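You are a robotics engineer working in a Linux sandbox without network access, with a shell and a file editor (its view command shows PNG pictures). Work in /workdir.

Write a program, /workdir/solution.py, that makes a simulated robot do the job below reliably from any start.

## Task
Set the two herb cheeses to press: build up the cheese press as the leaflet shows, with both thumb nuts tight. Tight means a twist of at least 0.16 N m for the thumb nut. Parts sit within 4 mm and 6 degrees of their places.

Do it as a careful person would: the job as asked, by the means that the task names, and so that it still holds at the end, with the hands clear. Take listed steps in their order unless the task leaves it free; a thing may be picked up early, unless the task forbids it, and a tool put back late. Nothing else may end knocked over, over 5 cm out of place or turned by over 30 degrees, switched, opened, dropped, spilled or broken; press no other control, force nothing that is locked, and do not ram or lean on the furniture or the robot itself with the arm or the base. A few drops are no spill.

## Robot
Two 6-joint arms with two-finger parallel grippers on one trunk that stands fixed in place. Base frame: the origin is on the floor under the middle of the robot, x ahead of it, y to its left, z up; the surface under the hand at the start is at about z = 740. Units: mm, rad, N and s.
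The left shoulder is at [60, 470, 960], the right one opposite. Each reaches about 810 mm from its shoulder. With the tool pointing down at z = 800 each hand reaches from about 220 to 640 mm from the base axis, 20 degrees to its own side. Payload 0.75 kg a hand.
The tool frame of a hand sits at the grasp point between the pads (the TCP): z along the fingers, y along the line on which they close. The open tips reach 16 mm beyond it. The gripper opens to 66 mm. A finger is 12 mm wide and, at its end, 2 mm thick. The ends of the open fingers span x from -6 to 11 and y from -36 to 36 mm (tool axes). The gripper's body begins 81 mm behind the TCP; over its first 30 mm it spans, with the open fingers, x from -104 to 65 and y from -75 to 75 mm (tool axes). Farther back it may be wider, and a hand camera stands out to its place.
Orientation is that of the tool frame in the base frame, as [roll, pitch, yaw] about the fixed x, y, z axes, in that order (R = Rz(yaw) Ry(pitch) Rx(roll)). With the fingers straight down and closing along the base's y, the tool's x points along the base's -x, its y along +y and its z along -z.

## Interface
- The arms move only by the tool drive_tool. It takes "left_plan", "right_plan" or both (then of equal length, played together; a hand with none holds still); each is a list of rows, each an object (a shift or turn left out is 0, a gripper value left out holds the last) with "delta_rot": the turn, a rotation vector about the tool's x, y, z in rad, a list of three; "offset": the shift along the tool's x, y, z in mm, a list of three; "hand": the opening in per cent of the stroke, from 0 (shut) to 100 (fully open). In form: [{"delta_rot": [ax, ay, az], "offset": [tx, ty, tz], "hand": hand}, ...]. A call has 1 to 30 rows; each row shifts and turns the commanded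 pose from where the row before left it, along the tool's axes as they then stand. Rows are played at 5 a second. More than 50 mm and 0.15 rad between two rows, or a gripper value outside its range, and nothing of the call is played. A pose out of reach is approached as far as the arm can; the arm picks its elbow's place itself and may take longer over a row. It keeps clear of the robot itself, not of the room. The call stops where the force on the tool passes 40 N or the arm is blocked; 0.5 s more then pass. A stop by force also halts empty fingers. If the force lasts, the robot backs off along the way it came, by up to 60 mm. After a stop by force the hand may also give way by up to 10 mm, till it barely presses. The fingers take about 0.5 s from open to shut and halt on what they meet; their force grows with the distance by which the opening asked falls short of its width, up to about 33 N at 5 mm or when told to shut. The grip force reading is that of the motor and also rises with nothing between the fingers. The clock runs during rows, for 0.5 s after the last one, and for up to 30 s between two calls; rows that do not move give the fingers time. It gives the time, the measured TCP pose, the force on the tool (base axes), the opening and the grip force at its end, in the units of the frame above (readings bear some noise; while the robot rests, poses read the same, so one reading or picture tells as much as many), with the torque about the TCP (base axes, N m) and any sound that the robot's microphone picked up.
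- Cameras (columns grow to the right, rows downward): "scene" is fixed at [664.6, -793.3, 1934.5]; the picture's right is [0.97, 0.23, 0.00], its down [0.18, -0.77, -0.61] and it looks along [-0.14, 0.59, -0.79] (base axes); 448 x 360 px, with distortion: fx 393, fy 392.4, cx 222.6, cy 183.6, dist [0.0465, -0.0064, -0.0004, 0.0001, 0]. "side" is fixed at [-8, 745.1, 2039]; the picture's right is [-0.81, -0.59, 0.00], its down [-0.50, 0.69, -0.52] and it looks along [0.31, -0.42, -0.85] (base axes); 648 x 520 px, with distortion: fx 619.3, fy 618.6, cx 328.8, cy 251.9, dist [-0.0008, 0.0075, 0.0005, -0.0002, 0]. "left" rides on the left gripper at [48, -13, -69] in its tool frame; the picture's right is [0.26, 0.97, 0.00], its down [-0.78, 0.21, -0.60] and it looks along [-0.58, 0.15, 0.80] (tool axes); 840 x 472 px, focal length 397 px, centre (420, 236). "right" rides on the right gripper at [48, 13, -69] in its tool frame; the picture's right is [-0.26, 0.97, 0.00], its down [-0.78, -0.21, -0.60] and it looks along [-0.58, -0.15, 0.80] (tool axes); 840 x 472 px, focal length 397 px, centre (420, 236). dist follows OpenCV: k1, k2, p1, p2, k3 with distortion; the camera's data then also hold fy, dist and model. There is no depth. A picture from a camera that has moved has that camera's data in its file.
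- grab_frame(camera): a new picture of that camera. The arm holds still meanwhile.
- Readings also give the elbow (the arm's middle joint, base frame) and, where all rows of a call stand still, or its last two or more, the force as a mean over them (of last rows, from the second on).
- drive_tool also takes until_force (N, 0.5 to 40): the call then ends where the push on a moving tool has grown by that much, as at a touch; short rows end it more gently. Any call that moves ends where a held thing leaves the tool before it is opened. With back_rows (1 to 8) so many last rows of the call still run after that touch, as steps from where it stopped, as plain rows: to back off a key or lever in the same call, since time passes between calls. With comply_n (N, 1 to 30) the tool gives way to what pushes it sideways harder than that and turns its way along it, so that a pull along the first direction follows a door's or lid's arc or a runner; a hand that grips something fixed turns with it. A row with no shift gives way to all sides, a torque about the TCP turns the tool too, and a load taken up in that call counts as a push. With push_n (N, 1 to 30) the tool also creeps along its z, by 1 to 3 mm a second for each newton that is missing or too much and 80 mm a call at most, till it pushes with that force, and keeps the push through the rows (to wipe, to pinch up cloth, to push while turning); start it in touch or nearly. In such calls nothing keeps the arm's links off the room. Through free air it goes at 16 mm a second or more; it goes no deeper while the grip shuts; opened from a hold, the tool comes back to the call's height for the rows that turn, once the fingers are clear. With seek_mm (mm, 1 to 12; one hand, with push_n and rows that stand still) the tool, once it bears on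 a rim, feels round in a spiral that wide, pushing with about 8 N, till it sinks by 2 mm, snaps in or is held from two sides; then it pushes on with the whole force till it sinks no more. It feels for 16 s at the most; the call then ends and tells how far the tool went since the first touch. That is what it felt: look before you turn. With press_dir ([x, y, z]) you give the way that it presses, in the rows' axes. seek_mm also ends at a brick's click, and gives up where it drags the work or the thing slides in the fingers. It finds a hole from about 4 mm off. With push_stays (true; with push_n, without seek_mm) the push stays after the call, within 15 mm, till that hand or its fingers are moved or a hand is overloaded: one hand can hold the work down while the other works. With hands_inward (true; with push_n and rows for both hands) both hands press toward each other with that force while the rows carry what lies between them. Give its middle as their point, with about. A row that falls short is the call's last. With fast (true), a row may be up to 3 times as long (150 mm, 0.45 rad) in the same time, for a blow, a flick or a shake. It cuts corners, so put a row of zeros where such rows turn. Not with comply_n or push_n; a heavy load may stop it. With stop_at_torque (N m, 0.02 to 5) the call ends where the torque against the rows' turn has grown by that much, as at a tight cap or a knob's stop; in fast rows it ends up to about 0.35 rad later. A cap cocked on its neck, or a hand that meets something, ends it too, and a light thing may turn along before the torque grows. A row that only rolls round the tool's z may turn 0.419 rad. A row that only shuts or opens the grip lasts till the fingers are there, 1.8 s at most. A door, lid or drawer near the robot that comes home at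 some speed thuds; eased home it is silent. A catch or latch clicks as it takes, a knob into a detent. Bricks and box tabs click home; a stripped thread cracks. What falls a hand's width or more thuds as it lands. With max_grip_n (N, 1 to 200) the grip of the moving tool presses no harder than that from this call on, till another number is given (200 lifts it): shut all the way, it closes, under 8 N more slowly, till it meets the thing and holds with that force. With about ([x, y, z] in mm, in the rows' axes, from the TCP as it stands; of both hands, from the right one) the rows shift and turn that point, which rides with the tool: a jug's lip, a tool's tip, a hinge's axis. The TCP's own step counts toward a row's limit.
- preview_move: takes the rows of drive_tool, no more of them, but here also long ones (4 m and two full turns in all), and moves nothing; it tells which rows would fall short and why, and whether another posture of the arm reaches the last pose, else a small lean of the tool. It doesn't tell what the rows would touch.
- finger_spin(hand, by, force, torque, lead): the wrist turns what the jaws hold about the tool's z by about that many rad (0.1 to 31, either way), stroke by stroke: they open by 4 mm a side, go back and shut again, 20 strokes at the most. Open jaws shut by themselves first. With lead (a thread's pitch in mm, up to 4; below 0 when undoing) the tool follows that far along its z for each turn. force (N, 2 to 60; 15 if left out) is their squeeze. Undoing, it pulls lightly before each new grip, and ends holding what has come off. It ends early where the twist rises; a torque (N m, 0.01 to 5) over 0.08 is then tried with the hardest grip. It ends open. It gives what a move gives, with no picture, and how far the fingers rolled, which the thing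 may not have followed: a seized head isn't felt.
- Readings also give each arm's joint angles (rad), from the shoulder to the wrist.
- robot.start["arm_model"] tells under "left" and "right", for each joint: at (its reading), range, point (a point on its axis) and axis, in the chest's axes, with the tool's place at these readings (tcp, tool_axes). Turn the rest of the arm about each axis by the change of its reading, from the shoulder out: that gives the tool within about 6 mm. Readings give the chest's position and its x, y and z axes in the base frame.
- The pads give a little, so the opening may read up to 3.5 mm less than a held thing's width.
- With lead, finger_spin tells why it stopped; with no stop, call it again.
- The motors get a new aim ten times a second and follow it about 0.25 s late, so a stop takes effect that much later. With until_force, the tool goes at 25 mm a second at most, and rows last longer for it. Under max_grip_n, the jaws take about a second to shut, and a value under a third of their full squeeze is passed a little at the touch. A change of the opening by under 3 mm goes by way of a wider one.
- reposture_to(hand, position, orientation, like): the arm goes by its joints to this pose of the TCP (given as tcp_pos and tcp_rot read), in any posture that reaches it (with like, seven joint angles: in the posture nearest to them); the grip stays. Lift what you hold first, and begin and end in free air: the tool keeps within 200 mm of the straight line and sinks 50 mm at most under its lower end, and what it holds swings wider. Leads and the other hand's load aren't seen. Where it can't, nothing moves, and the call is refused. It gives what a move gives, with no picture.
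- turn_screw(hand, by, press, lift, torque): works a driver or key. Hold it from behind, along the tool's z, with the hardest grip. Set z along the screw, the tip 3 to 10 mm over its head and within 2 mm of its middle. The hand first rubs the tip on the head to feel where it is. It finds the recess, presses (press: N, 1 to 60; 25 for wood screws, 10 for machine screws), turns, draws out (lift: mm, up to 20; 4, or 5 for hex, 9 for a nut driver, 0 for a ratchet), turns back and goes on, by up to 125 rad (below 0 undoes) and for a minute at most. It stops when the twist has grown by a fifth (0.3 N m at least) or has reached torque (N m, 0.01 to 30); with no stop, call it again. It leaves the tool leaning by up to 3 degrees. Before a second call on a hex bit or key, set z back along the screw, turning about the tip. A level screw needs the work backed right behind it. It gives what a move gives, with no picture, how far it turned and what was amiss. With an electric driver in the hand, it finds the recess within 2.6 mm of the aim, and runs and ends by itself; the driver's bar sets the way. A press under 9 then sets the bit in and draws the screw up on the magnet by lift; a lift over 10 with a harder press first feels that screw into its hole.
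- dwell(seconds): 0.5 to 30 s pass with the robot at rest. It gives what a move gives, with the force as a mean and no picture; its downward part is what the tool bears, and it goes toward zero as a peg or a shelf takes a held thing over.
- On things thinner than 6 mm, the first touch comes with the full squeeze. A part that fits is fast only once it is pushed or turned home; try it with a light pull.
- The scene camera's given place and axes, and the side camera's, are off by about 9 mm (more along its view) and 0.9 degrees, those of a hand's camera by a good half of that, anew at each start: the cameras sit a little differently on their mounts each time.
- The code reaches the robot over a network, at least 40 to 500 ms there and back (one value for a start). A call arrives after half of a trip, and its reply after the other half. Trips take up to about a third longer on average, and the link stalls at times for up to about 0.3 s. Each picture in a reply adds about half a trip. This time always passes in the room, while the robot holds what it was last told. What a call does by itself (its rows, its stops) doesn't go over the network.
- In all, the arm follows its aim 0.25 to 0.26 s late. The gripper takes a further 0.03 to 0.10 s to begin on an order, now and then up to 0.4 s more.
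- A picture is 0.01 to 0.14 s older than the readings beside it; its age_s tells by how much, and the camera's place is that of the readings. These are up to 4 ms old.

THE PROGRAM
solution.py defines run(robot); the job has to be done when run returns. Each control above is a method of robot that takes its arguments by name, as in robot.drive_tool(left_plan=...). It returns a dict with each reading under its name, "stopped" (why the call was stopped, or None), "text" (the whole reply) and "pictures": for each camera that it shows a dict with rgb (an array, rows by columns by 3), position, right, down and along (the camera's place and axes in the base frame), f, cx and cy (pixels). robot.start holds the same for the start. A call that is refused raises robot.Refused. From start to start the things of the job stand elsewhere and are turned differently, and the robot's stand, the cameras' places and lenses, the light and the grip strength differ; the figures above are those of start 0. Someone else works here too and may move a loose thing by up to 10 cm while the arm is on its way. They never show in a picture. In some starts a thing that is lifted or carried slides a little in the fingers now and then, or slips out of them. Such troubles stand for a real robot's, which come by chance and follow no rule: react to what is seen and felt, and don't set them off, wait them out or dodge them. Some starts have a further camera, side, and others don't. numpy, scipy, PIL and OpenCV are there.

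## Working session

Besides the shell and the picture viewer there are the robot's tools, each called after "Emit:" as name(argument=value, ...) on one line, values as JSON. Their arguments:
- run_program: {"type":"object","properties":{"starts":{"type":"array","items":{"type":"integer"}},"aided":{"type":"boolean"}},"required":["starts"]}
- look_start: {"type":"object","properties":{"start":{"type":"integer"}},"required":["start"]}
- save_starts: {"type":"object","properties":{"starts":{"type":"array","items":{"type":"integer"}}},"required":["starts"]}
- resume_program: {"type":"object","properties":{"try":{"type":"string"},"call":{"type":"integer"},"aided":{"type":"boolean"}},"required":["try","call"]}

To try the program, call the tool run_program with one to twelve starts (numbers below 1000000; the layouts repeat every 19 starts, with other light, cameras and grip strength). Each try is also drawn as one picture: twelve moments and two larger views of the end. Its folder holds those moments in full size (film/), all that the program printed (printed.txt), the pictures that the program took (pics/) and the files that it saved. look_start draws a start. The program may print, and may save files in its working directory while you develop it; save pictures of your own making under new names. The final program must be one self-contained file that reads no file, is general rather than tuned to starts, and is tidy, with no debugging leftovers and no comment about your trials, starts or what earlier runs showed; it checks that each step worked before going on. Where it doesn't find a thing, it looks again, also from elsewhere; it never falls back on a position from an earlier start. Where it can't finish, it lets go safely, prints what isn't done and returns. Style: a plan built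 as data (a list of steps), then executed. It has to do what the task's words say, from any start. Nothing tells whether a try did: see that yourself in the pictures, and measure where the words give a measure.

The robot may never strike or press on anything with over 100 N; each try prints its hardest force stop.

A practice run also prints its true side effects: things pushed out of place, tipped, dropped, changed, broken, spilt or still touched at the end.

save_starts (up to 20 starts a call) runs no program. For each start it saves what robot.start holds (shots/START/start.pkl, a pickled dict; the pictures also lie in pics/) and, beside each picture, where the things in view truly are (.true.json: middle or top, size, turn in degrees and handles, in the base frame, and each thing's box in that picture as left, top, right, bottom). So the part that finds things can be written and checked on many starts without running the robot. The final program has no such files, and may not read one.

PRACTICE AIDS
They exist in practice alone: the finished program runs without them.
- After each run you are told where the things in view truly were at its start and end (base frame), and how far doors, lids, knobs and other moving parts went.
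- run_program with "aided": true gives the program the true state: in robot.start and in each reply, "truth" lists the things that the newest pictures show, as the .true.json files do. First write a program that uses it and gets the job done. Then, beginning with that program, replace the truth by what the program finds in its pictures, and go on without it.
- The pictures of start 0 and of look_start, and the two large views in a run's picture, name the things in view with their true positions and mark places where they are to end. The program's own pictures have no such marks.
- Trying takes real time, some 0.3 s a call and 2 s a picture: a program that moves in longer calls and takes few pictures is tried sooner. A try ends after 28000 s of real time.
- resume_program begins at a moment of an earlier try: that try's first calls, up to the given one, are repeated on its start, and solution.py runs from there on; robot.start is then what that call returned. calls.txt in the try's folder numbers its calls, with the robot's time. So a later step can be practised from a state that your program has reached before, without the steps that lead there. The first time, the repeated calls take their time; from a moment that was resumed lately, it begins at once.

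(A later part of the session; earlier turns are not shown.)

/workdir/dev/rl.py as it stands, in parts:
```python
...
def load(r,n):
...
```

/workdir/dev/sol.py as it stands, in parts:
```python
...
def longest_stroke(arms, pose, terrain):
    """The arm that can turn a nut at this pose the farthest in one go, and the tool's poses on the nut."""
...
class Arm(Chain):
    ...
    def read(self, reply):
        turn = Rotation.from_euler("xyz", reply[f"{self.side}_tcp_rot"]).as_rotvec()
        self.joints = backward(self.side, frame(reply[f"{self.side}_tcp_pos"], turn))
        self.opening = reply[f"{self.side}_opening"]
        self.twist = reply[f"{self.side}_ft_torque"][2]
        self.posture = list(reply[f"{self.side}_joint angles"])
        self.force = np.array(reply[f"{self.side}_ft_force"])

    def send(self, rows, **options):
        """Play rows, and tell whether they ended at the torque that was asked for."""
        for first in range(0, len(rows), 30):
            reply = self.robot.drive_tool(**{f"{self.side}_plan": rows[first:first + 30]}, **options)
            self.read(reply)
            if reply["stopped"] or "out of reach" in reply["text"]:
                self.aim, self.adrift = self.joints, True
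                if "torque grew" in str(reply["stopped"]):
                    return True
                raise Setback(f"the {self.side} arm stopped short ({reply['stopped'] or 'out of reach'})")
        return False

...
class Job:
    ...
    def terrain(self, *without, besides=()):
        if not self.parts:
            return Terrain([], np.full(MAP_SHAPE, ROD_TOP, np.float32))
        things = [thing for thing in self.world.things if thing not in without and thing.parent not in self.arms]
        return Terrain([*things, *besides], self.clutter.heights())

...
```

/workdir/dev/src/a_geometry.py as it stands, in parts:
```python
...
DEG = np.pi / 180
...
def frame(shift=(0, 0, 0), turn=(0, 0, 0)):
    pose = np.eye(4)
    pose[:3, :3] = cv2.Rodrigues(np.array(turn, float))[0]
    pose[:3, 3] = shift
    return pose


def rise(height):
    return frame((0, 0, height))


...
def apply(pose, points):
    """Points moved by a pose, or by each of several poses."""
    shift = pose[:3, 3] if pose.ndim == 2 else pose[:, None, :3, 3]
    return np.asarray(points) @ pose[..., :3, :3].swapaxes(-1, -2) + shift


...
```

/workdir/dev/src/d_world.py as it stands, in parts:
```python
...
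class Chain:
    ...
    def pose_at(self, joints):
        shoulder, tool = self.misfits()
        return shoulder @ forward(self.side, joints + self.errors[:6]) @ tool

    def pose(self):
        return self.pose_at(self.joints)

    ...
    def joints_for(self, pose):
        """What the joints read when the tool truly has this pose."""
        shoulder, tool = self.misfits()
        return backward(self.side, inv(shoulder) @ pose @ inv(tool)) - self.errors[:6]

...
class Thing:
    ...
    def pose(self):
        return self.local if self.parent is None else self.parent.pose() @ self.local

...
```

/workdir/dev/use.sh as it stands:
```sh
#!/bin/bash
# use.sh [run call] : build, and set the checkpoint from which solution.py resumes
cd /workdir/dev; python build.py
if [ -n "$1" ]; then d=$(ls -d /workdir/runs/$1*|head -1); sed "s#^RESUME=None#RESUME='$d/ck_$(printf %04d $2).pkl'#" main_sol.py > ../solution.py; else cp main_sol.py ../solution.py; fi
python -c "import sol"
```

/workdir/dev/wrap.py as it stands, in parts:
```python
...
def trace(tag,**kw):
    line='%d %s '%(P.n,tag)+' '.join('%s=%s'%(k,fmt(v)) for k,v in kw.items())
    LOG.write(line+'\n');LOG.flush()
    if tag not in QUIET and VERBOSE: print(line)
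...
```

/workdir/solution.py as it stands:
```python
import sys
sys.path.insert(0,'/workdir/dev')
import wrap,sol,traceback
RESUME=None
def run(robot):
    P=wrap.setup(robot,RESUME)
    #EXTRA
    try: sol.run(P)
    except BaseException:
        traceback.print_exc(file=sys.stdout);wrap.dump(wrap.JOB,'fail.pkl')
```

```bash
cd /workdir/runs; for d in 035_* 040_* 043_*; do echo $d; grep -E " (arc|stroke) " $d/trace.txt | awk '/arc/{printf "\n  %s %s %s: ",$3,$4,$5} /stroke/{gsub(/\]/,"",$10); printf "%s ",$10}'; echo; done 2>/dev/null | grep -v '^$' | cut -c1-200
```

```text
035_start33
  arm=right n=45 tilt=0.00: -1.96 -0.90 -2.00 -3.55 -3.25 -2.97 -3.22 -0.47 1.48 
  arm=left n=20 tilt=12.00: -0.02 -1.96 -1.36 0.00 -0.35 -0.01 -1.71 -1.31 -2.18 -0.42 -0.89 -2.19 0.38 1.11 0.99 -0.01 2.15 1.75 
035_start34
  arm=left n=15 tilt=31.00: -2.34 -1.25 -1.29 -1.73 -1.37 -2.09 -2.98 2.06 1.03 1.18 0.63 1.21 -0.16 -1.78 -1.82 -2.01 -0.90 -1.25 -1.62 -1.75 -0.91 -1.83 -1.72 
  arm=left n=45 tilt=0.00: -1.03 -1.69 -1.16 -1.75 -0.80 -3.06 -1.40 -1.35 0.34 
035_start35
  arm=right n=45 tilt=0.00: -0.51 -2.17 -2.42 -1.25 -4.40 -0.66 -1.38 -2.40 0.12 
  arm=right n=17 tilt=31.00: -2.21 -2.30 -1.70 -0.69 0.34 0.56 1.40 -1.78 -5.02 -3.08 -3.20 0.33 1.38 1.10 -0.30 -1.28 -1.39 -0.81 -1.26 1.23 -1.19 
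035_start36
  arm=left n=18 tilt=22.00: -1.35 -2.75 -0.08 -1.27 -2.33 -0.96 -2.82 -2.50 -1.13 -2.18 -0.16 1.84 0.18 1.24 1.08 -0.74 1.88 1.12 -2.21 0.22 
  arm=left n=45 tilt=0.00: -1.81 -1.94 -3.37 -1.91 -1.85 -3.68 -2.17 -1.59 0.07 
040_start101
  arm=right n=45 tilt=0.00: -1.05 -0.66 -1.32 -2.61 -2.74 -2.48 -1.76 -3.56 -0.95 
  arm=left n=21 tilt=12.00: 6.27 -1.12 1.36 0.50 -1.60 -1.17 -0.23 -0.19 -0.14 0.53 0.97 1.76 -1.95 -2.90 -1.32 -1.73 -1.29 -1.66 
040_start106
  arm=right n=46 tilt=0.00: -2.26 -3.00 -2.26 -2.39 -2.91 -3.23 -1.73 -1.93 
  arm=left n=45 tilt=0.00: -1.75 -2.20 0.57 -3.01 -2.57 -3.53 -1.26 -2.92 -1.05 
040_start107
  arm=right n=45 tilt=0.00: -0.90 -3.14 -3.60 -2.75 -0.74 -1.20 -0.26 -2.19 -1.79 
  arm=left n=18 tilt=22.00: -0.68 -1.96 -1.83 -1.93 -1.68 -1.40 0.97 1.81 1.52 0.95 -1.92 0.74 1.23 1.12 1.30 -2.12 2.06 2.15 1.94 
040_start110
  arm=left n=15 tilt=31.00: -1.13 -1.03 -1.66 -1.60 -0.74 -0.78 -4.87 2.63 2.59 -3.00 0.49 0.77 -0.34 -0.98 0.08 0.17 0.51 0.36 -1.84 1.38 1.33 0.71 0.52 
  arm=left n=45 tilt=0.00: -1.86 -3.48 -2.41 -1.95 -3.36 -3.05 -0.31 -2.65 -0.80 
040_start111
  arm=right n=45 tilt=0.00: -0.70 -2.02 -2.29 -1.15 -1.66 -1.21 -1.88 -2.62 -0.75 
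  arm=right n=17 tilt=31.00: -1.75 -2.94 0.18 -1.71 -0.70 -0.84 -0.23 -0.82 -1.00 -0.98 -2.00 0.13 0.53 0.86 0.46 -2.49 -2.17 -0.47 -1.45 -1.26 
040_start112
  arm=left n=18 tilt=22.00: -1.38 -2.69 -1.54 -1.82 -0.97 -2.14 0.31 2.15 1.12 0.86 -4.34 0.76 0.59 0.95 1.19 -1.39 -2.17 -1.81 -0.32 
  arm=left n=45 tilt=0.00: -1.28 -0.53 -0.66 -1.54 -1.67 -1.03 -1.72 -1.84 0.50 
040_start113
  arm=left n=16 tilt=22.00: -2.16 -0.39 -0.90 -1.73 -1.14 -0.35 -2.76 0.52 0.20 0.60 0.70 1.28 0.01 -0.43 -0.13 -0.54 -0.16 0.03 -1.73 -1.66 -1.67 -1.95 
  arm=left n=45 tilt=0.00: -1.77 -2.50 -2.46 -0.90 -1.71 -1.28 -1.77 -1.00 1.55 
040_start114
  arm=left n=16 tilt=22.00: -0.85 -0.49 -1.99 -2.49 -0.40 -1.52 -0.61 1.01 1.40 1.69 1.70 1.28 -1.48 2.43 1.42 1.61 1.50 1.99 0.04 -0.45 1.65 2.62 
  arm=left n=45 tilt=0.00: -2.12 -2.36 1.20 -2.09 -3.72 -3.27 -2.01 -0.84 1.81 
040_start115
  arm=right n=16 tilt=31.00: -1.10 -1.94 1.44 3.00 0.49 2.00 -1.40 -1.33 -1.12 -0.85 0.08 -0.16 -0.61 -1.52 -0.75 -0.55 -0.76 -0.24 -1.81 -2.37 -0.03 0.58 
  arm=right n=45 tilt=0.00: -1.45 -1.99 -2.14 -2.59 -1.12 -2.19 -1.88 0.01 -0.36 
040_start116
043_start120
043_start121
  arm=right n=45 tilt=0.00: -0.97 -0.29 -1.64 -1.43 -2.92 -1.47 -1.26 -2.12 0.07 
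  arm=left n=18 tilt=31.00: 0.05 -0.23 -1.08 -0.74 0.01 -1.08 -0.78 -2.15 -3.50 -0.84 -1.30 -1.02 -1.68 -1.41 -1.69 -2.06 -2.25 -0.99 -0.63 
043_start122
  arm=right n=45 tilt=0.00: -1.59 -2.61 -3.17 -1.78 -2.79 -2.67 -1.46 -1.18 -0.62 
  arm=left n=45 tilt=0.00: -1.06 -1.51 -0.91 -2.30 -2.70 -0.81 -3.72 0.74 -2.37 
043_start123
  arm=right n=45 tilt=0.00: -1.57 -3.40 -2.80 -1.14 -0.91 -1.16 -2.54 -2.31 -0.46 
  arm=right n=17 tilt=22.00: -0.23 0.29 1.09 -0.08 1.25 -4.86 2.04 0.74 1.76 0.37 -3.19 1.75 2.16 1.97 -1.21 -1.94 -1.91 -0.52 -1.28 -1.83 
043_start124
  arm=right n=19 tilt=12.00: -1.05 -1.44 -1.97 -1.99 -1.85 -2.29 -0.21 1.13 0.29 0.46 -4.61 -2.92 -0.09 0.08 -0.05 -0.44 -0.96 2.19 2.31 
  arm=right n=45 tilt=0.00: -1.58 -1.71 -2.66 -1.45 -1.53 -2.73 -0.87 -2.49 -0.34 
043_start125
  arm=right n=45 tilt=0.00: -0.63 -3.00 -2.09 -1.60 -1.61 0.31 -2.20 -3.60 -2.05 
  arm=left n=45 tilt=0.00: -0.37 -1.85 -1.65 -1.49 -3.31 -1.80 -0.57 -2.09 -1.13 
043_start126
  arm=right n=45 tilt=0.00: -2.25 0.62 1.08 -0.63 -0.82 -0.35 -0.28 1.22 1.65 
  arm=left n=18 tilt=22.00: -1.00 -2.01 -1.88 -0.37 -0.76 0.98 0.66 0.42 0.84 1.10 -2.28 0.14 0.39 0.18 0.78 -2.28 0.96 -0.27 -0.64 
043_start127
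  arm=right n=13 tilt=31.00: -0.76 -0.53 -1.35 -0.86 -0.36 0.95 1.11 -2.70 0.42 0.62 -0.86 0.64 0.94 1.24 1.07 0.13 -0.08 0.10 -0.48 -0.30 -1.13 1.20 2.21 2.01 -0.54 1.27 1.60 
  arm=left n=46 tilt=0.00: -2.96 -2.47 -3.39 -1.01 -0.48 0.01 -0.66 -1.10 
043_start128
  arm=right n=45 tilt=0.00: -4.42 -0.71 -2.02 -2.83 -1.07 -1.92 -1.60 -0.53 -0.89 
  arm=left n=20 tilt=12.00: 5.34 
043_start129
  arm=left n=15 tilt=31.00: -0.20 -2.29 -1.11 -1.79 -1.02 -0.85 -1.91 -1.22 -1.78 -1.40 -1.42 -1.67 -0.18 -0.09 -0.73 -0.06 -0.32 -0.05 -0.77 -2.03 -2.38 -1.72 -0.14 
  arm=left n=45 tilt=0.00: -2.22 -1.23 -1.07 -1.61 -2.85 -2.70 -1.20 -3.77 -0.14 
```

```bash
cd /workdir/dev; cat rl.py | head -20; cat > t83.py <<'E'
from rl import *
np.set_printoptions(precision=3,suppress=True,linewidth=160)
job=pickle.load(open('/workdir/runs/043_start128/ck_0957.pkl','rb'))[1]
nut=job.parts['second nut']
on_rod=[p for p in job.parts.values() if norm((p.pose()-nut.pose())[:2,3])<6]
arm,grasps=longest_stroke(job.arms,frame(nut.pose()[:3,3]),job.terrain(*on_rod))
tools=frame(nut.pose()[:3,3])@grasps
for t in tools: print(arm.joints_for(t), (arm.joints_for(t)-arm.joints_for(rise(12)@t))*1e3)
print(STROKE_STEP/DEG,arm.sag)
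q=arm.joints_for(tools[-1])
for i in range(6):
    d=np.zeros(6);d[i]=FRICTION[i];print(i,apply(arm.pose_at(q+d),PAD)-apply(arm.pose_at(q),PAD))
E
OMP_NUM_THREADS=1 timeout 200 python t83.py; cat src/a_geometry.py | sed -n 55,90p; grep -n "class Chain" -B40 -A45 src/d_world.py | sed -n 1,110p
```

```text
# replay a look offline: rl.py run call -> returns job, arm, picture
from dbg import *
import os
def rundir(r): return glob.glob('/workdir/runs/%03d_start*'%int(r))[0] if str(r).isdigit() else glob.glob('/workdir/runs/%s'%r)[0]
def load(r,n):
    d=rundir(r);n=int(n)
    _,job=pickle.load(open(d+'/look_%04d.pkl'%n,'rb'))
    upgrade(job)
    side,q,op,tint,widest=job.dbg
    arm=[a for a in job.arms if a.side==side][0]
    rgb=cv2.imread(d+'/raw_%04d.png'%n)[...,::-1]
    pic=Picture(rgb,q,op,tint);pic.mask_fingers(arm.mount)
    return job,arm,pic,widest
sol.trace=lambda *a,**k:None
[-0.756  0.909  0.522  0.128  1.642 -1.235] [ -0.022 -23.617  86.193  -1.398 -61.344 -12.438]
[-0.753  0.864  0.609  0.119  1.575 -1.112] [ -0.023 -12.794  64.621  -0.398 -50.906  -9.739]
[-0.749  0.827  0.678  0.106  1.519 -0.985] [ -0.024  -7.762  54.731   0.144 -46.241  -8.243]
[-0.743  0.798  0.733  0.091  1.471 -0.855] [ -0.025  -4.771  48.946   0.476 -43.604  -7.096]
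[-0.737  0.773  0.779  0.073  1.429 -0.722] [ -0.026  -2.797  45.19    0.662 -41.963  -6.059]
[-0.729  0.753  0.815  0.051  1.395 -0.585] [ -0.028  -1.43   42.63    0.727 -40.898  -5.037]
[-0.721  0.737  0.844  0.027  1.366 -0.446] [ -0.029  -0.472  40.863   0.688 -40.2    -3.986]
[-0.712  0.726  0.865  0.001  1.345 -0.305] [ -0.031   0.183  39.671   0.56  -39.753  -2.889]
[-0.703  0.718  0.879 -0.027  1.33  -0.162] [ -0.032   0.593  38.932   0.364 -39.488  -1.748]
[-0.693  0.714  0.886 -0.056  1.323 -0.017] [ -0.034   0.79   38.577   0.124 -39.364  -0.576]
[-0.683  0.714  0.886 -0.086  1.323  0.128] [ -0.036   0.79   38.577  -0.131 -39.363   0.608]
[-0.673  0.718  0.879 -0.115  1.33   0.272] [ -0.037   0.593  38.931  -0.371 -39.486   1.781]
[-0.664  0.726  0.865 -0.143  1.345  0.415] [ -0.039   0.183  39.671  -0.567 -39.75    2.924]
[-0.655  0.738  0.844 -0.169  1.366  0.557] [ -0.04   -0.471  40.862  -0.695 -40.196   4.024]
[-0.646  0.753  0.815 -0.193  1.394  0.696] [ -0.041  -1.429  42.628  -0.733 -40.892   5.079]
[-0.639  0.773  0.779 -0.215  1.429  0.832] [ -0.042  -2.796  45.187  -0.667 -41.955   6.106]
[-0.633  0.798  0.733 -0.233  1.47   0.966] [ -0.043  -4.769  48.942  -0.479 -43.593   7.15 ]
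[-0.627  0.828  0.678 -0.248  1.519  1.096] [ -0.044  -7.759  54.725  -0.144 -46.226   8.307]
[-0.623  0.864  0.61  -0.261  1.575  1.222] [ -0.044 -12.788  64.609   0.404 -50.884   9.821]
[-0.62   0.91   0.522 -0.27   1.641  1.345] [ -0.044 -23.602  86.163   1.414 -61.304  12.555]
7.499999999999999 [ 0.    -0.01  -0.011 -0.001 -0.     0.   ]
0 [1.888 2.222 0.005]
1 [-0.287  0.23  -6.395]
2 [-0.737  0.551 -1.69 ]
3 [ 1.021  1.305 -0.307]
4 [-0.418  0.322 -0.028]
5 [ 0.01  -0.004 -0.   ]
def about(point, turn):
    """The motion that turns space about a point."""
    return frame(point, turn) @ frame(-np.asarray(point))


def nudged(pose, step):
    """The pose shifted by step[:3] and turned about its own origin by step[3:], in outer axes."""
    return frame(step[:3]) @ about(pose[:3, 3], step[3:]) @ pose


def unit(vectors):
    return vectors / np.maximum(norm(vectors, axis=-1, keepdims=True), 1e-9)


def cross(a, b):
    product = np.empty(np.broadcast_shapes(a.shape, b.shape))
    for i, j, k in ((0, 1, 2), (1, 2, 0), (2, 0, 1)):
        product[..., i] = a[..., j] * b[..., k] - a[..., k] * b[..., j]
    return product


def tilt_of(pose):
    return float(np.arccos(np.clip(pose[2, 2], -1, 1)))


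def bearing(vector):
    return float(np.arctan2(vector[1], vector[0]))


def corners(xs, ys, zs):
    return np.array(list(itertools.product(xs, ys, zs)), float)

1-
2-# ---------------------------------------------------------------------------- the arms' geometry
3-
4-SHOULDERS = {"left": np.array([60.0, 470.0, 960.0]), "right": np.array([60.0, -470.0, 960.0])}
5-MOUNTS = {"left": frame((48, -13, -69), np.radians([-31.13, -23.9, 72.39])),
6-          "right": frame((48, 13, -69), np.radians([-25.68, -33.25, 100.75]))}
7-UPPER_ARM, FOREARM, HAND = np.array([59.55, 0, 300]), 300.0, 199.7
8-JOINT_AXES = np.eye(3)[[2, 1, 1, 2, 1, 2]]
9-JOINT_SHIFTS = np.array([(0, 0, 0), (0, 0, 0), UPPER_ARM, UP * FOREARM, (0, 0, 0), (0, 0, 0)])
10-
11-
12-def joint_frames(side, joints):
13-    frames = [frame(SHOULDERS[side])]
14-    for shift, axis, angle in zip(JOINT_SHIFTS, JOINT_AXES, joints):
15-        frames.append(frames[-1] @ frame(shift, axis * angle))
16-    return frames[1:]
17-
18-
19-def forward(side, joints):
20-    return joint_frames(side, joints)[-1] @ rise(HAND)
21-
22-
23-def backward(side, poses):
24-    """The joint angles for tool poses, elbow up; a pose out of reach gets a straight arm."""
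25-    x, y, z = (poses[..., :3, 3] - HAND * poses[..., :3, 2] - SHOULDERS[side]).T
26-    upper, kink = norm(UPPER_ARM), np.arctan2(UPPER_ARM[0], UPPER_ARM[2])
27-    bend = np.arccos(np.clip((x * x + y * y + z * z - upper ** 2 - FOREARM ** 2) / (2 * upper * FOREARM), -1, 1))
28-    waist = np.arctan2(y, x)
29-    lean = np.arctan2(np.hypot(x, y), z) - kink - np.arctan2(FOREARM * np.sin(bend), upper + FOREARM * np.cos(bend))
30-    forearm = Rotation.from_euler("ZY", np.transpose([waist, lean + bend + kink])).as_matrix()
31-    hand = np.swapaxes(forearm, -1, -2) @ poses[..., :3, :3]
32-    return np.transpose([waist, lean, bend + kink, np.arctan2(hand[..., 1, 2], hand[..., 0, 2]),
33-                         np.arccos(np.clip(hand[..., 2, 2], -1, 1)), np.arctan2(hand[..., 2, 1], -hand[..., 2, 0])])
34-
35-
36:class Chain:
37-    """An arm's geometry with what is known of its errors: the offsets of its joint readings, of its
38-    shoulder and of its tool, and a small remainder at the tool that changes with the posture."""
39-    SPREAD = np.r_[np.array([2, 1, 1, 4, 2, 3.5]) * DEG,
40-                   [4, 4, 2], np.repeat([0.12 * DEG, 1.2, 0.25 * DEG, 0.4, 0.07 * DEG], 3)]
41-    SIZE, REMAINDER = len(SPREAD), slice(18, None)
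42-
43-    def __init__(self, side):
44-        self.side, self.mount, self.tint = side, MOUNTS[side], None
45-        self.errors = np.zeros(self.SIZE)
46-        self.joints = self.joints_at_look = np.zeros(6)
47-
48-    def prior(self):
49-        """The errors' covariance: the tool may be degrees off, but its tips only some millimetres."""
50-        joints = backward(self.side, frame(SHOULDERS[self.side] + (520, 0, -140), (0, np.pi, 0)))
51-        tips = np.array([forward(self.side, joints + step)[:3, 3] for step in 1e-4 * np.eye(6)])
52-        slopes = np.pad((tips - forward(self.side, joints)[:3, 3]) / 1e-4, ((0, self.SIZE - 6), (0, 0)))
53-        return inv(np.diag(self.SPREAD ** -2.0) + slopes @ slopes.T / 3.0 ** 2)
54-
55-    def misfits(self):
56-        """The displacements of the shoulder and of the tool."""
57-        tool = self.errors[12:18] + self.errors[self.REMAINDER]
58-        return frame(self.errors[6:9]) @ about(SHOULDERS[self.side], self.errors[9:12]), frame(tool[:3], tool[3:])
59-
60-    def pose_at(self, joints):
61-        shoulder, tool = self.misfits()
62-        return shoulder @ forward(self.side, joints + self.errors[:6]) @ tool
63-
64-    def pose(self):
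65-        return self.pose_at(self.joints)
66-
67-    def camera(self):
68-        return self.pose() @ self.mount
69-
70-    def joints_for(self, pose):
71-        """What the joints read when the tool truly has this pose."""
72-        shoulder, tool = self.misfits()
73-        return backward(self.side, inv(shoulder) @ pose @ inv(tool)) - self.errors[:6]
74-
75-    def wrist(self, poses):
76-        """Where the wrist is, from the shoulder, when the tool has these poses."""
77-        return poses[..., :3, 3] - HAND * poses[..., :3, 2] - SHOULDERS[self.side] - self.errors[6:9]
78-
79-    def slopes(self, points, gradients):
80-        """Pixels per unit of each error, for points that stand still in the room."""
81-        frames = joint_frames(self.side, self.joints + self.errors[:6])
```

```bash
cd /workdir/dev; cp -r src src_bak11; python - <<'E'
import sys; sys.path.insert(0,'/workdir/dev'); from edit import *
sub('f_arm',("""            self.read(reply)
            if reply["stopped"] or""","""            self.read(reply)
            trace("q", side=self.side, joints=1e3 * self.joints, lag=1e3 * (self.aim - self.joints), pad=apply(self.pose(), PAD), force=self.force)  #dbg
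            if reply["stopped"] or"""))
E
./use.sh 043_start128 957; sed -i 's/#EXTRA/del sol.PLAN[1:-1]; P.limit=P.n+45/' ../solution.py; grep -n "ROD_TOP" src/b_shapes.py | head -2
```

```text
92:ROD_X, ROD_TOP = 105.0, 181.0
100:        Prism(circle(4, (side * ROD_X, 0)), 18, ROD_TOP, 1.8, role=FAINT) for side in SIDES_OF_PRESS]),
```

Emit:
resume_program(try="043_start128", call=957, aided=true)

```text
start 128: the program ran to its end; ended at 1733 s after 46 calls; force stops 0; side effects: none; picture: runs/044_start128/film.png
truly, at the start (base frame, mm): cheese press base middle [497.0, -17.0, 830.0], turned -94.0 degrees; whey tray middle [341.0, 217.0, 751.0], turned -81.0 degrees; draining grid middle [658.0, 172.0, 757.0], turned 92.0 degrees; pressing bar middle [686.0, -440.0, 748.0], turned -2.0 degrees; cheese mould middle [572.0, 414.0, 770.0], turned -35.0 degrees; herb cheese middle [321.0, -349.0, 763.0], turned 146.0 degrees; wooden follower middle [661.0, -254.0, 760.0], turned 162.0 degrees; press spring middle [272.0, -136.0, 758.0], turned -90.0 degrees; brass washer middle [317.0, -492.0, 743.0], turned -69.0 degrees; cheese mould middle [463.0, 320.0, 770.0], turned -17.0 degrees; herb cheese middle [375.0, -47.0, 763.0], turned 126.0 degrees; wooden follower middle [559.0, -575.0, 760.0], turned 73.0 degrees; press spring middle [277.0, -497.0, 758.0], turned 2.0 degrees; brass washer middle [565.0, -275.0, 743.0], turned 150.0 degrees; thumb nut middle [639.0, -106.0, 749.0], turned 96.0 degrees; thumb nut middle [464.0, -456.0, 749.0], turned 121.0 degrees
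truly, at the end (base frame, mm): cheese press base middle [497.0, -18.0, 830.0], turned -94.0 degrees; whey tray middle [497.0, -17.0, 764.0], turned 86.0 degrees; draining grid middle [496.0, -17.0, 774.0], turned 86.0 degrees; pressing bar middle [497.0, -18.0, 860.0], turned 86.0 degrees; cheese mould middle [500.0, 25.0, 792.0], turned -145.0 degrees; herb cheese middle [495.0, -60.0, 789.0], turned 1.0 degrees; wooden follower middle [501.0, 26.0, 832.0], turned -169.0 degrees; press spring middle [489.0, -122.0, 886.0], turned -142.0 degrees; brass washer middle [504.0, 88.0, 907.0], turned 175.0 degrees; cheese mould middle [494.0, -59.0, 792.0], turned 133.0 degrees; herb cheese middle [500.0, 27.0, 789.0], turned -23.0 degrees; wooden follower middle [494.0, -60.0, 832.0], turned -14.0 degrees; press spring middle [503.0, 88.0, 886.0], turned -128.0 degrees; brass washer middle [490.0, -122.0, 907.0], turned 163.0 degrees; thumb nut middle [504.0, 87.0, 925.0], turned 166.0 degrees; thumb nut middle [490.0, -122.0, 920.0], turned 165.0 degrees
Traceback (most recent call last):
  File "solution.py", line 8, in run
    try: sol.run(P)
         ~~~~~~~^^^
  File "/workdir/dev/sol.py", line 2366, in run
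    while to_do and persevere(job, to_do[0]):
                    ~~~~~~~~~^^^^^^^^^^^^^^^
  File "/workdir/dev/sol.py", line 2351, in persevere
    if step.action(job, *step.details):
       ~~~~~~~~~~~^^^^^^^^^^^^^^^^^^^^
  File "/workdir/dev/sol.py", line 2247, in tighten
    tools = self.straddle(arm, nut, grasps)
  File "/workdir/dev/sol.py", line 2206, in straddle
    if arm.lower(tools[len(tools) // 2], TIPS * (1, 0.5, 1), 18, 1.5) > 3:
       ~~~~~~~~~^^^^^^^^^^^^^^^^^^^^^^^^^^^^^^^^^^^^^^^^^^^^^^^^^^^^^
  File "/workdir/dev/sol.py", line 1612, in lower
    self.steer(goal, probes.mean(0), step, 0.5 if not lined_up else 1 if height > gate - 9 else 2)
    ~~~~~~~~~~^^^^^^^^^^^^^^^^^^^^^^^^^^^^^^^^^^^^^^^^^^^^^^^^^^^^^^^^^^^^^^^^^^^^^^^^^^^^^^^^^^^^
  File "/workdir/dev/sol.py", line 1584, in steer
    self.nudge(frame(shift) @ about(apply(pose, point), axes @ (0.7 * turn * (abs(turn) > 0.008))))
    ~~~~~~~~~~^^^^^^^^^^^^^^^^^^^^^^^^^^^^^^^^^^^^^^^^^^^^^^^^^^^^^^^^^^^^^^^^^^^^^^^^^^^^^^^^^^^^^
  File "/workdir/dev/sol.py", line 1576, in nudge
    self.send(self.rows_to([aim + sense * np.maximum(0, 0.004 - sense * (self.aim - self.joints))], pace=12))
    ~~~~~~~~~^^^^^^^^^^^^^^^^^^^^^^^^^^^^^^^^^^^^^^^^^^^^^^^^^^^^^^^^^^^^^^^^^^^^^^^^^^^^^^^^^^^^^^^^^^^^^^^^
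  File "/workdir/dev/sol.py", line 1525, in send
    reply = self.robot.drive_tool(**{f"{self.side}_plan": rows[first:first + 30]}, **options)
  File "/workdir/dev/wrap.py", line 14, in g
    if s.n>s.limit or time.time()>s.t0+MAXT: raise KeyboardInterrupt('budget')
                                             ^^^^^^^^^^^^^^^^^^^^^^^^^^^^^^^^^
KeyboardInterrupt: budget
```

```bash
cd /workdir/runs/044_start128; grep -v " lower " trace.txt | sed 's/side=left //; s/\.[0-9][0-9]\([] ]\)/&/g' | cut -c1-220
```

```text
957 arc arm=left n=20 tilt=12.00
958 q side=right joints=[-173.16 -328.44 1974.75 -24.70 1498.99 -10.80] lag=[-0.81 -12.10 -4.17 -1.91 -0.95 6.46] pad=[316.37 -514.49 1030.75] force=[1.90 -0.90 0.40]
959 q joints=[-686.78 728.45 706.71 -79.44 1486.94 114.97] lag=[3.93 -12.07 -3.82 -6.83 -3.56 10.23] pad=[507.43 89.87 976.39] force=[0.10 0.30 1.70]
961 nut sighting=(0.61 0.91 1.00 0.97 55.30) at=[104.72 0.16 178.90]
962 q joints=[-686.01 729.82 713.57 -87.06 1489.13 123.32] lag=[3.16 -13.44 -10.68 0.79 -5.75 1.87] pad=[505.55 89.87 973.62] force=[-3.50 3.70 -1.50]
963 q joints=[-684.66 732.33 777.28 -87.43 1420.96 126.64] lag=[7.58 -30.47 2.41 -0.06 -6.04 6.81] pad=[508.10 88.72 953.31] force=[3.60 -3.00 1.30]
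964 q joints=[-679.48 732.79 798.95 -86.55 1407.06 131.99] lag=[6.03 -39.64 5.09 -1.85 -7.71 5.40] pad=[509.21 92.02 946.25] force=[5.30 -4.30 0.70]
965 q joints=[-679.73 717.20 845.27 -86.48 1366.06 131.04] lag=[-6.26 -38.84 -1.43 -1.27 -2.30 -4.94] pad=[508.72 92.29 941.24] force=[5.80 -4.10 2.00]
966 q joints=[-682.63 718.31 855.27 -86.49 1354.91 131.11] lag=[-5.65 -40.53 1.29 -0.73 -3.33 -7.11] pad=[507.80 90.88 937.63] force=[5.60 -4.10 -0.20]
967 q joints=[-683.14 717.63 863.61 -86.49 1344.10 129.48] lag=[-5.14 -40.42 7.26 -0.78 -6.25 -5.25] pad=[508.00 90.33 935.63] force=[4.60 -3.90 0.50]
968 q joints=[-683.22 716.28 881.26 -86.41 1330.81 130.58] lag=[-5.07 -39.34 1.74 -0.91 -4.84 -6.14] pad=[507.24 90.95 930.94] force=[5.70 -4.30 0.00]
969 q joints=[-682.17 715.36 884.78 -86.76 1327.02 127.10] lag=[-6.13 -38.42 -1.78 -0.56 -1.05 -2.66] pad=[507.63 91.33 930.44] force=[6.60 -3.90 0.60]
970 q joints=[-618.08 885.00 571.09 -271.44 1607.76 1343.32] lag=[2.18 -10.49 -38.44 -6.75 18.66 10.82] pad=[507.80 91.68 930.36] force=[-3.90 2.50 -0.90]
970 stroke stopped=False twist=0.04 force=[-3.90 2.50 -0.90] off=[-0.27 0.42 -0.63]
971 q joints=[-617.84 887.00 566.63 -274.66 1614.39 1352.33] lag=[1.95 -12.49 -33.98 -3.54 12.04 1.82] pad=[506.96 91.67 930.63] force=[-2.10 1.50 -0.70]
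972 q joints=[-752.28 879.84 549.63 131.52 1631.44 -1231.06] lag=[-6.47 0.25 -38.19 4.03 12.11 -7.52] pad=[508.71 94.27 939.66] force=[-5.30 4.90 -0.90]
973 q joints=[-755.33 907.13 517.91 133.63 1647.41 -1234.39] lag=[-5.72 -5.87 -26.72 -0.31 4.51 -5.95] pad=[508.68 92.35 933.50] force=[-5.10 5.40 -1.60]
974 q joints=[-756.10 919.14 499.05 129.02 1655.95 -1234.74] lag=[-5.11 -15.81 -5.90 0.58 -6.84 -5.04] pad=[508.40 90.63 932.03] force=[-5.20 5.20 -1.80]
975 q joints=[-756.41 920.85 496.28 131.36 1657.15 -1240.60] lag=[-4.80 -17.52 -3.13 -1.75 -8.04 0.82] pad=[508.72 90.74 931.96] force=[-0.10 -0.20 2.90]
976 q joints=[-616.17 894.81 549.57 -277.67 1622.86 1343.54] lag=[-1.45 -4.61 -26.96 -4.66 5.31 10.20] pad=[507.93 91.41 931.39] force=[-5.80 4.00 -1.10]
976 stroke stopped=False twist=0.08 force=[-5.80 4.00 -1.10] off=[-0.14 0.15 0.63]
977 q joints=[-616.34 891.86 555.24 -277.19 1617.92 1349.90] lag=[-1.27 -1.66 -32.63 -5.13 10.25 3.84] pad=[508.06 91.30 931.39] force=[-1.30 1.70 -0.70]
978 q joints=[-754.23 905.46 519.59 128.39 1641.64 -1233.77] lag=[-6.24 -9.79 -17.97 2.96 3.55 -6.10] pad=[509.08 91.38 933.82] force=[-5.00 5.30 -2.20]
979 q joints=[-755.16 918.59 500.42 129.94 1657.55 -1238.79] lag=[-6.24 -20.16 4.07 1.33 -12.71 -1.27] pad=[508.49 91.56 931.95] force=[-4.50 4.20 -1.30]
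980 q joints=[-756.04 918.93 503.54 133.04 1650.90 -1238.77] lag=[-5.37 -20.51 0.95 -1.76 -6.06 -1.29] pad=[509.25 91.04 930.99] force=[2.90 -2.00 5.00]
981 q joints=[-617.71 892.04 558.38 -276.04 1614.90 1343.81] lag=[-0.57 -0.47 -31.03 -6.30 10.89 10.23] pad=[507.75 90.82 930.30] force=[-5.70 3.40 -0.90]
981 stroke stopped=False twist=0.05 force=[-5.70 3.40 -0.90] off=[-0.33 -0.43 0.04]
982 q joints=[-617.90 897.68 551.89 -282.19 1619.68 1350.71] lag=[-0.37 -6.11 -24.54 -0.15 6.12 3.33] pad=[506.86 89.79 929.23] force=[-6.00 3.40 -1.30]
983 q joints=[-754.27 915.29 508.48 128.97 1650.44 -1235.63] lag=[-6.86 -18.36 -1.90 2.29 -7.73 -4.82] pad=[508.91 91.64 931.43] force=[-3.90 4.10 -1.80]
984 q joints=[-755.65 915.65 507.68 130.45 1648.76 -1238.75] lag=[-5.48 -18.72 -1.10 0.81 -6.05 -1.70] pad=[508.95 90.92 931.55] force=[-0.60 1.10 1.60]
985 q joints=[-617.67 892.55 555.35 -274.20 1618.06 1344.24] lag=[-0.60 0.17 -33.59 -8.20 12.08 8.92] pad=[507.87 91.24 930.83] force=[-4.90 4.80 -0.20]
985 stroke stopped=False twist=0.08 force=[-4.90 4.80 -0.20] off=[-0.20 -0.01 1.06]
986 q joints=[-617.77 898.67 546.58 -280.53 1625.27 1349.74] lag=[-0.50 -5.95 -24.81 -1.87 4.86 3.42] pad=[506.88 90.31 930.16] force=[-5.60 4.60 -1.10]
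987 q joints=[-754.38 904.04 532.14 128.21 1636.26 -1237.39] lag=[-6.74 -7.76 -22.64 3.02 4.23 -3.52] pad=[508.37 91.92 930.83] force=[-5.20 5.60 -1.10]
988 q joints=[-755.28 916.14 507.39 130.42 1648.50 -1238.42] lag=[-5.85 -19.87 2.11 0.80 -8.02 -2.49] pad=[509.14 91.02 931.35] force=[0.40 0.70 2.50]
989 q joints=[-617.08 904.38 533.91 -278.45 1631.66 1341.92] lag=[-1.19 -12.24 -9.38 -3.92 -3.66 11.68] pad=[507.90 90.60 930.59] force=[-6.70 4.80 -0.50]
989 stroke stopped=False twist=0.05 force=[-6.70 4.80 -0.50] off=[-0.17 -0.65 1.31]
990 q joints=[-617.06 926.54 492.79 -278.74 1653.71 1342.48] lag=[-1.21 -34.39 31.74 -3.63 -25.72 11.12] pad=[509.10 89.76 930.09] force=[-4.40 4.20 -0.80]
991 q joints=[-675.25 753.54 714.69 -87.23 1475.56 126.53] lag=[-7.10 -39.95 0.84 0.00 -1.48 -0.20] pad=[511.74 92.86 959.94] force=[6.10 -5.40 0.50]
993 nut sighting=(0.61 0.82 1.00 1.00 47.15) at=[104.69 0.19 176.72]
994 q joints=[-677.16 747.72 717.32 -88.20 1486.92 125.91] lag=[-5.19 -34.13 -1.79 0.98 -12.84 0.42] pad=[508.59 93.68 962.06] force=[-2.10 1.80 -1.10]
995 q joints=[-680.16 722.24 807.25 -87.58 1398.72 122.17] lag=[-6.70 -37.18 -6.58 1.80 -1.68 -3.42] pad=[508.86 91.41 949.92] force=[6.40 -5.20 1.30]
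996 q joints=[-681.26 722.26 812.15 -85.19 1393.41 120.13] lag=[-6.92 -37.94 -3.91 -0.27 -3.22 -3.18] pad=[508.87 91.22 948.45] force=[5.60 -4.20 0.60]
997 q joints=[-682.90 720.20 822.22 -84.96 1385.29 119.16] lag=[-6.36 -38.67 -3.97 -0.24 -2.33 -4.01] pad=[508.07 90.71 946.56] force=[5.50 -5.30 1.30]
998 q joints=[-683.48 717.69 836.41 -85.03 1373.59 119.58] lag=[-5.79 -37.38 -4.31 -0.21 -3.27 -4.24] pad=[507.54 90.71 943.66] force=[5.40 -4.20 0.70]
999 q joints=[-683.76 716.88 851.54 -84.79 1359.13 118.51] lag=[-5.53 -37.51 -6.07 -0.49 -1.23 -2.98] pad=[507.41 90.69 939.56] force=[6.50 -4.50 0.20]
1000 q joints=[-683.22 717.61 854.78 -87.35 1354.55 120.94] lag=[-6.07 -38.95 3.62 2.04 -8.88 -5.22] pad=[507.47 90.36 938.23] force=[5.70 -4.50 0.70]
1001 q joints=[-683.83 715.56 873.34 -86.99 1338.87 119.66] lag=[-5.48 -37.36 -2.43 1.64 -5.24 -3.76] pad=[506.84 90.56 933.74] force=[4.30 -3.90 -0.20]
1002 q joints=[-683.77 717.15 880.66 -88.33 1329.13 120.86] lag=[-5.55 -39.19 2.35 2.94 -7.35 -4.78] pad=[507.00 90.13 930.72] force=[5.40 -3.90 0.90]
1003 q joints=[-684.27 716.51 886.07 -87.11 1322.06 118.65] lag=[-5.05 -38.59 5.03 1.69 -8.34 -2.45] pad=[507.21 89.90 929.53] force=[5.10 -5.00 0.70]
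```

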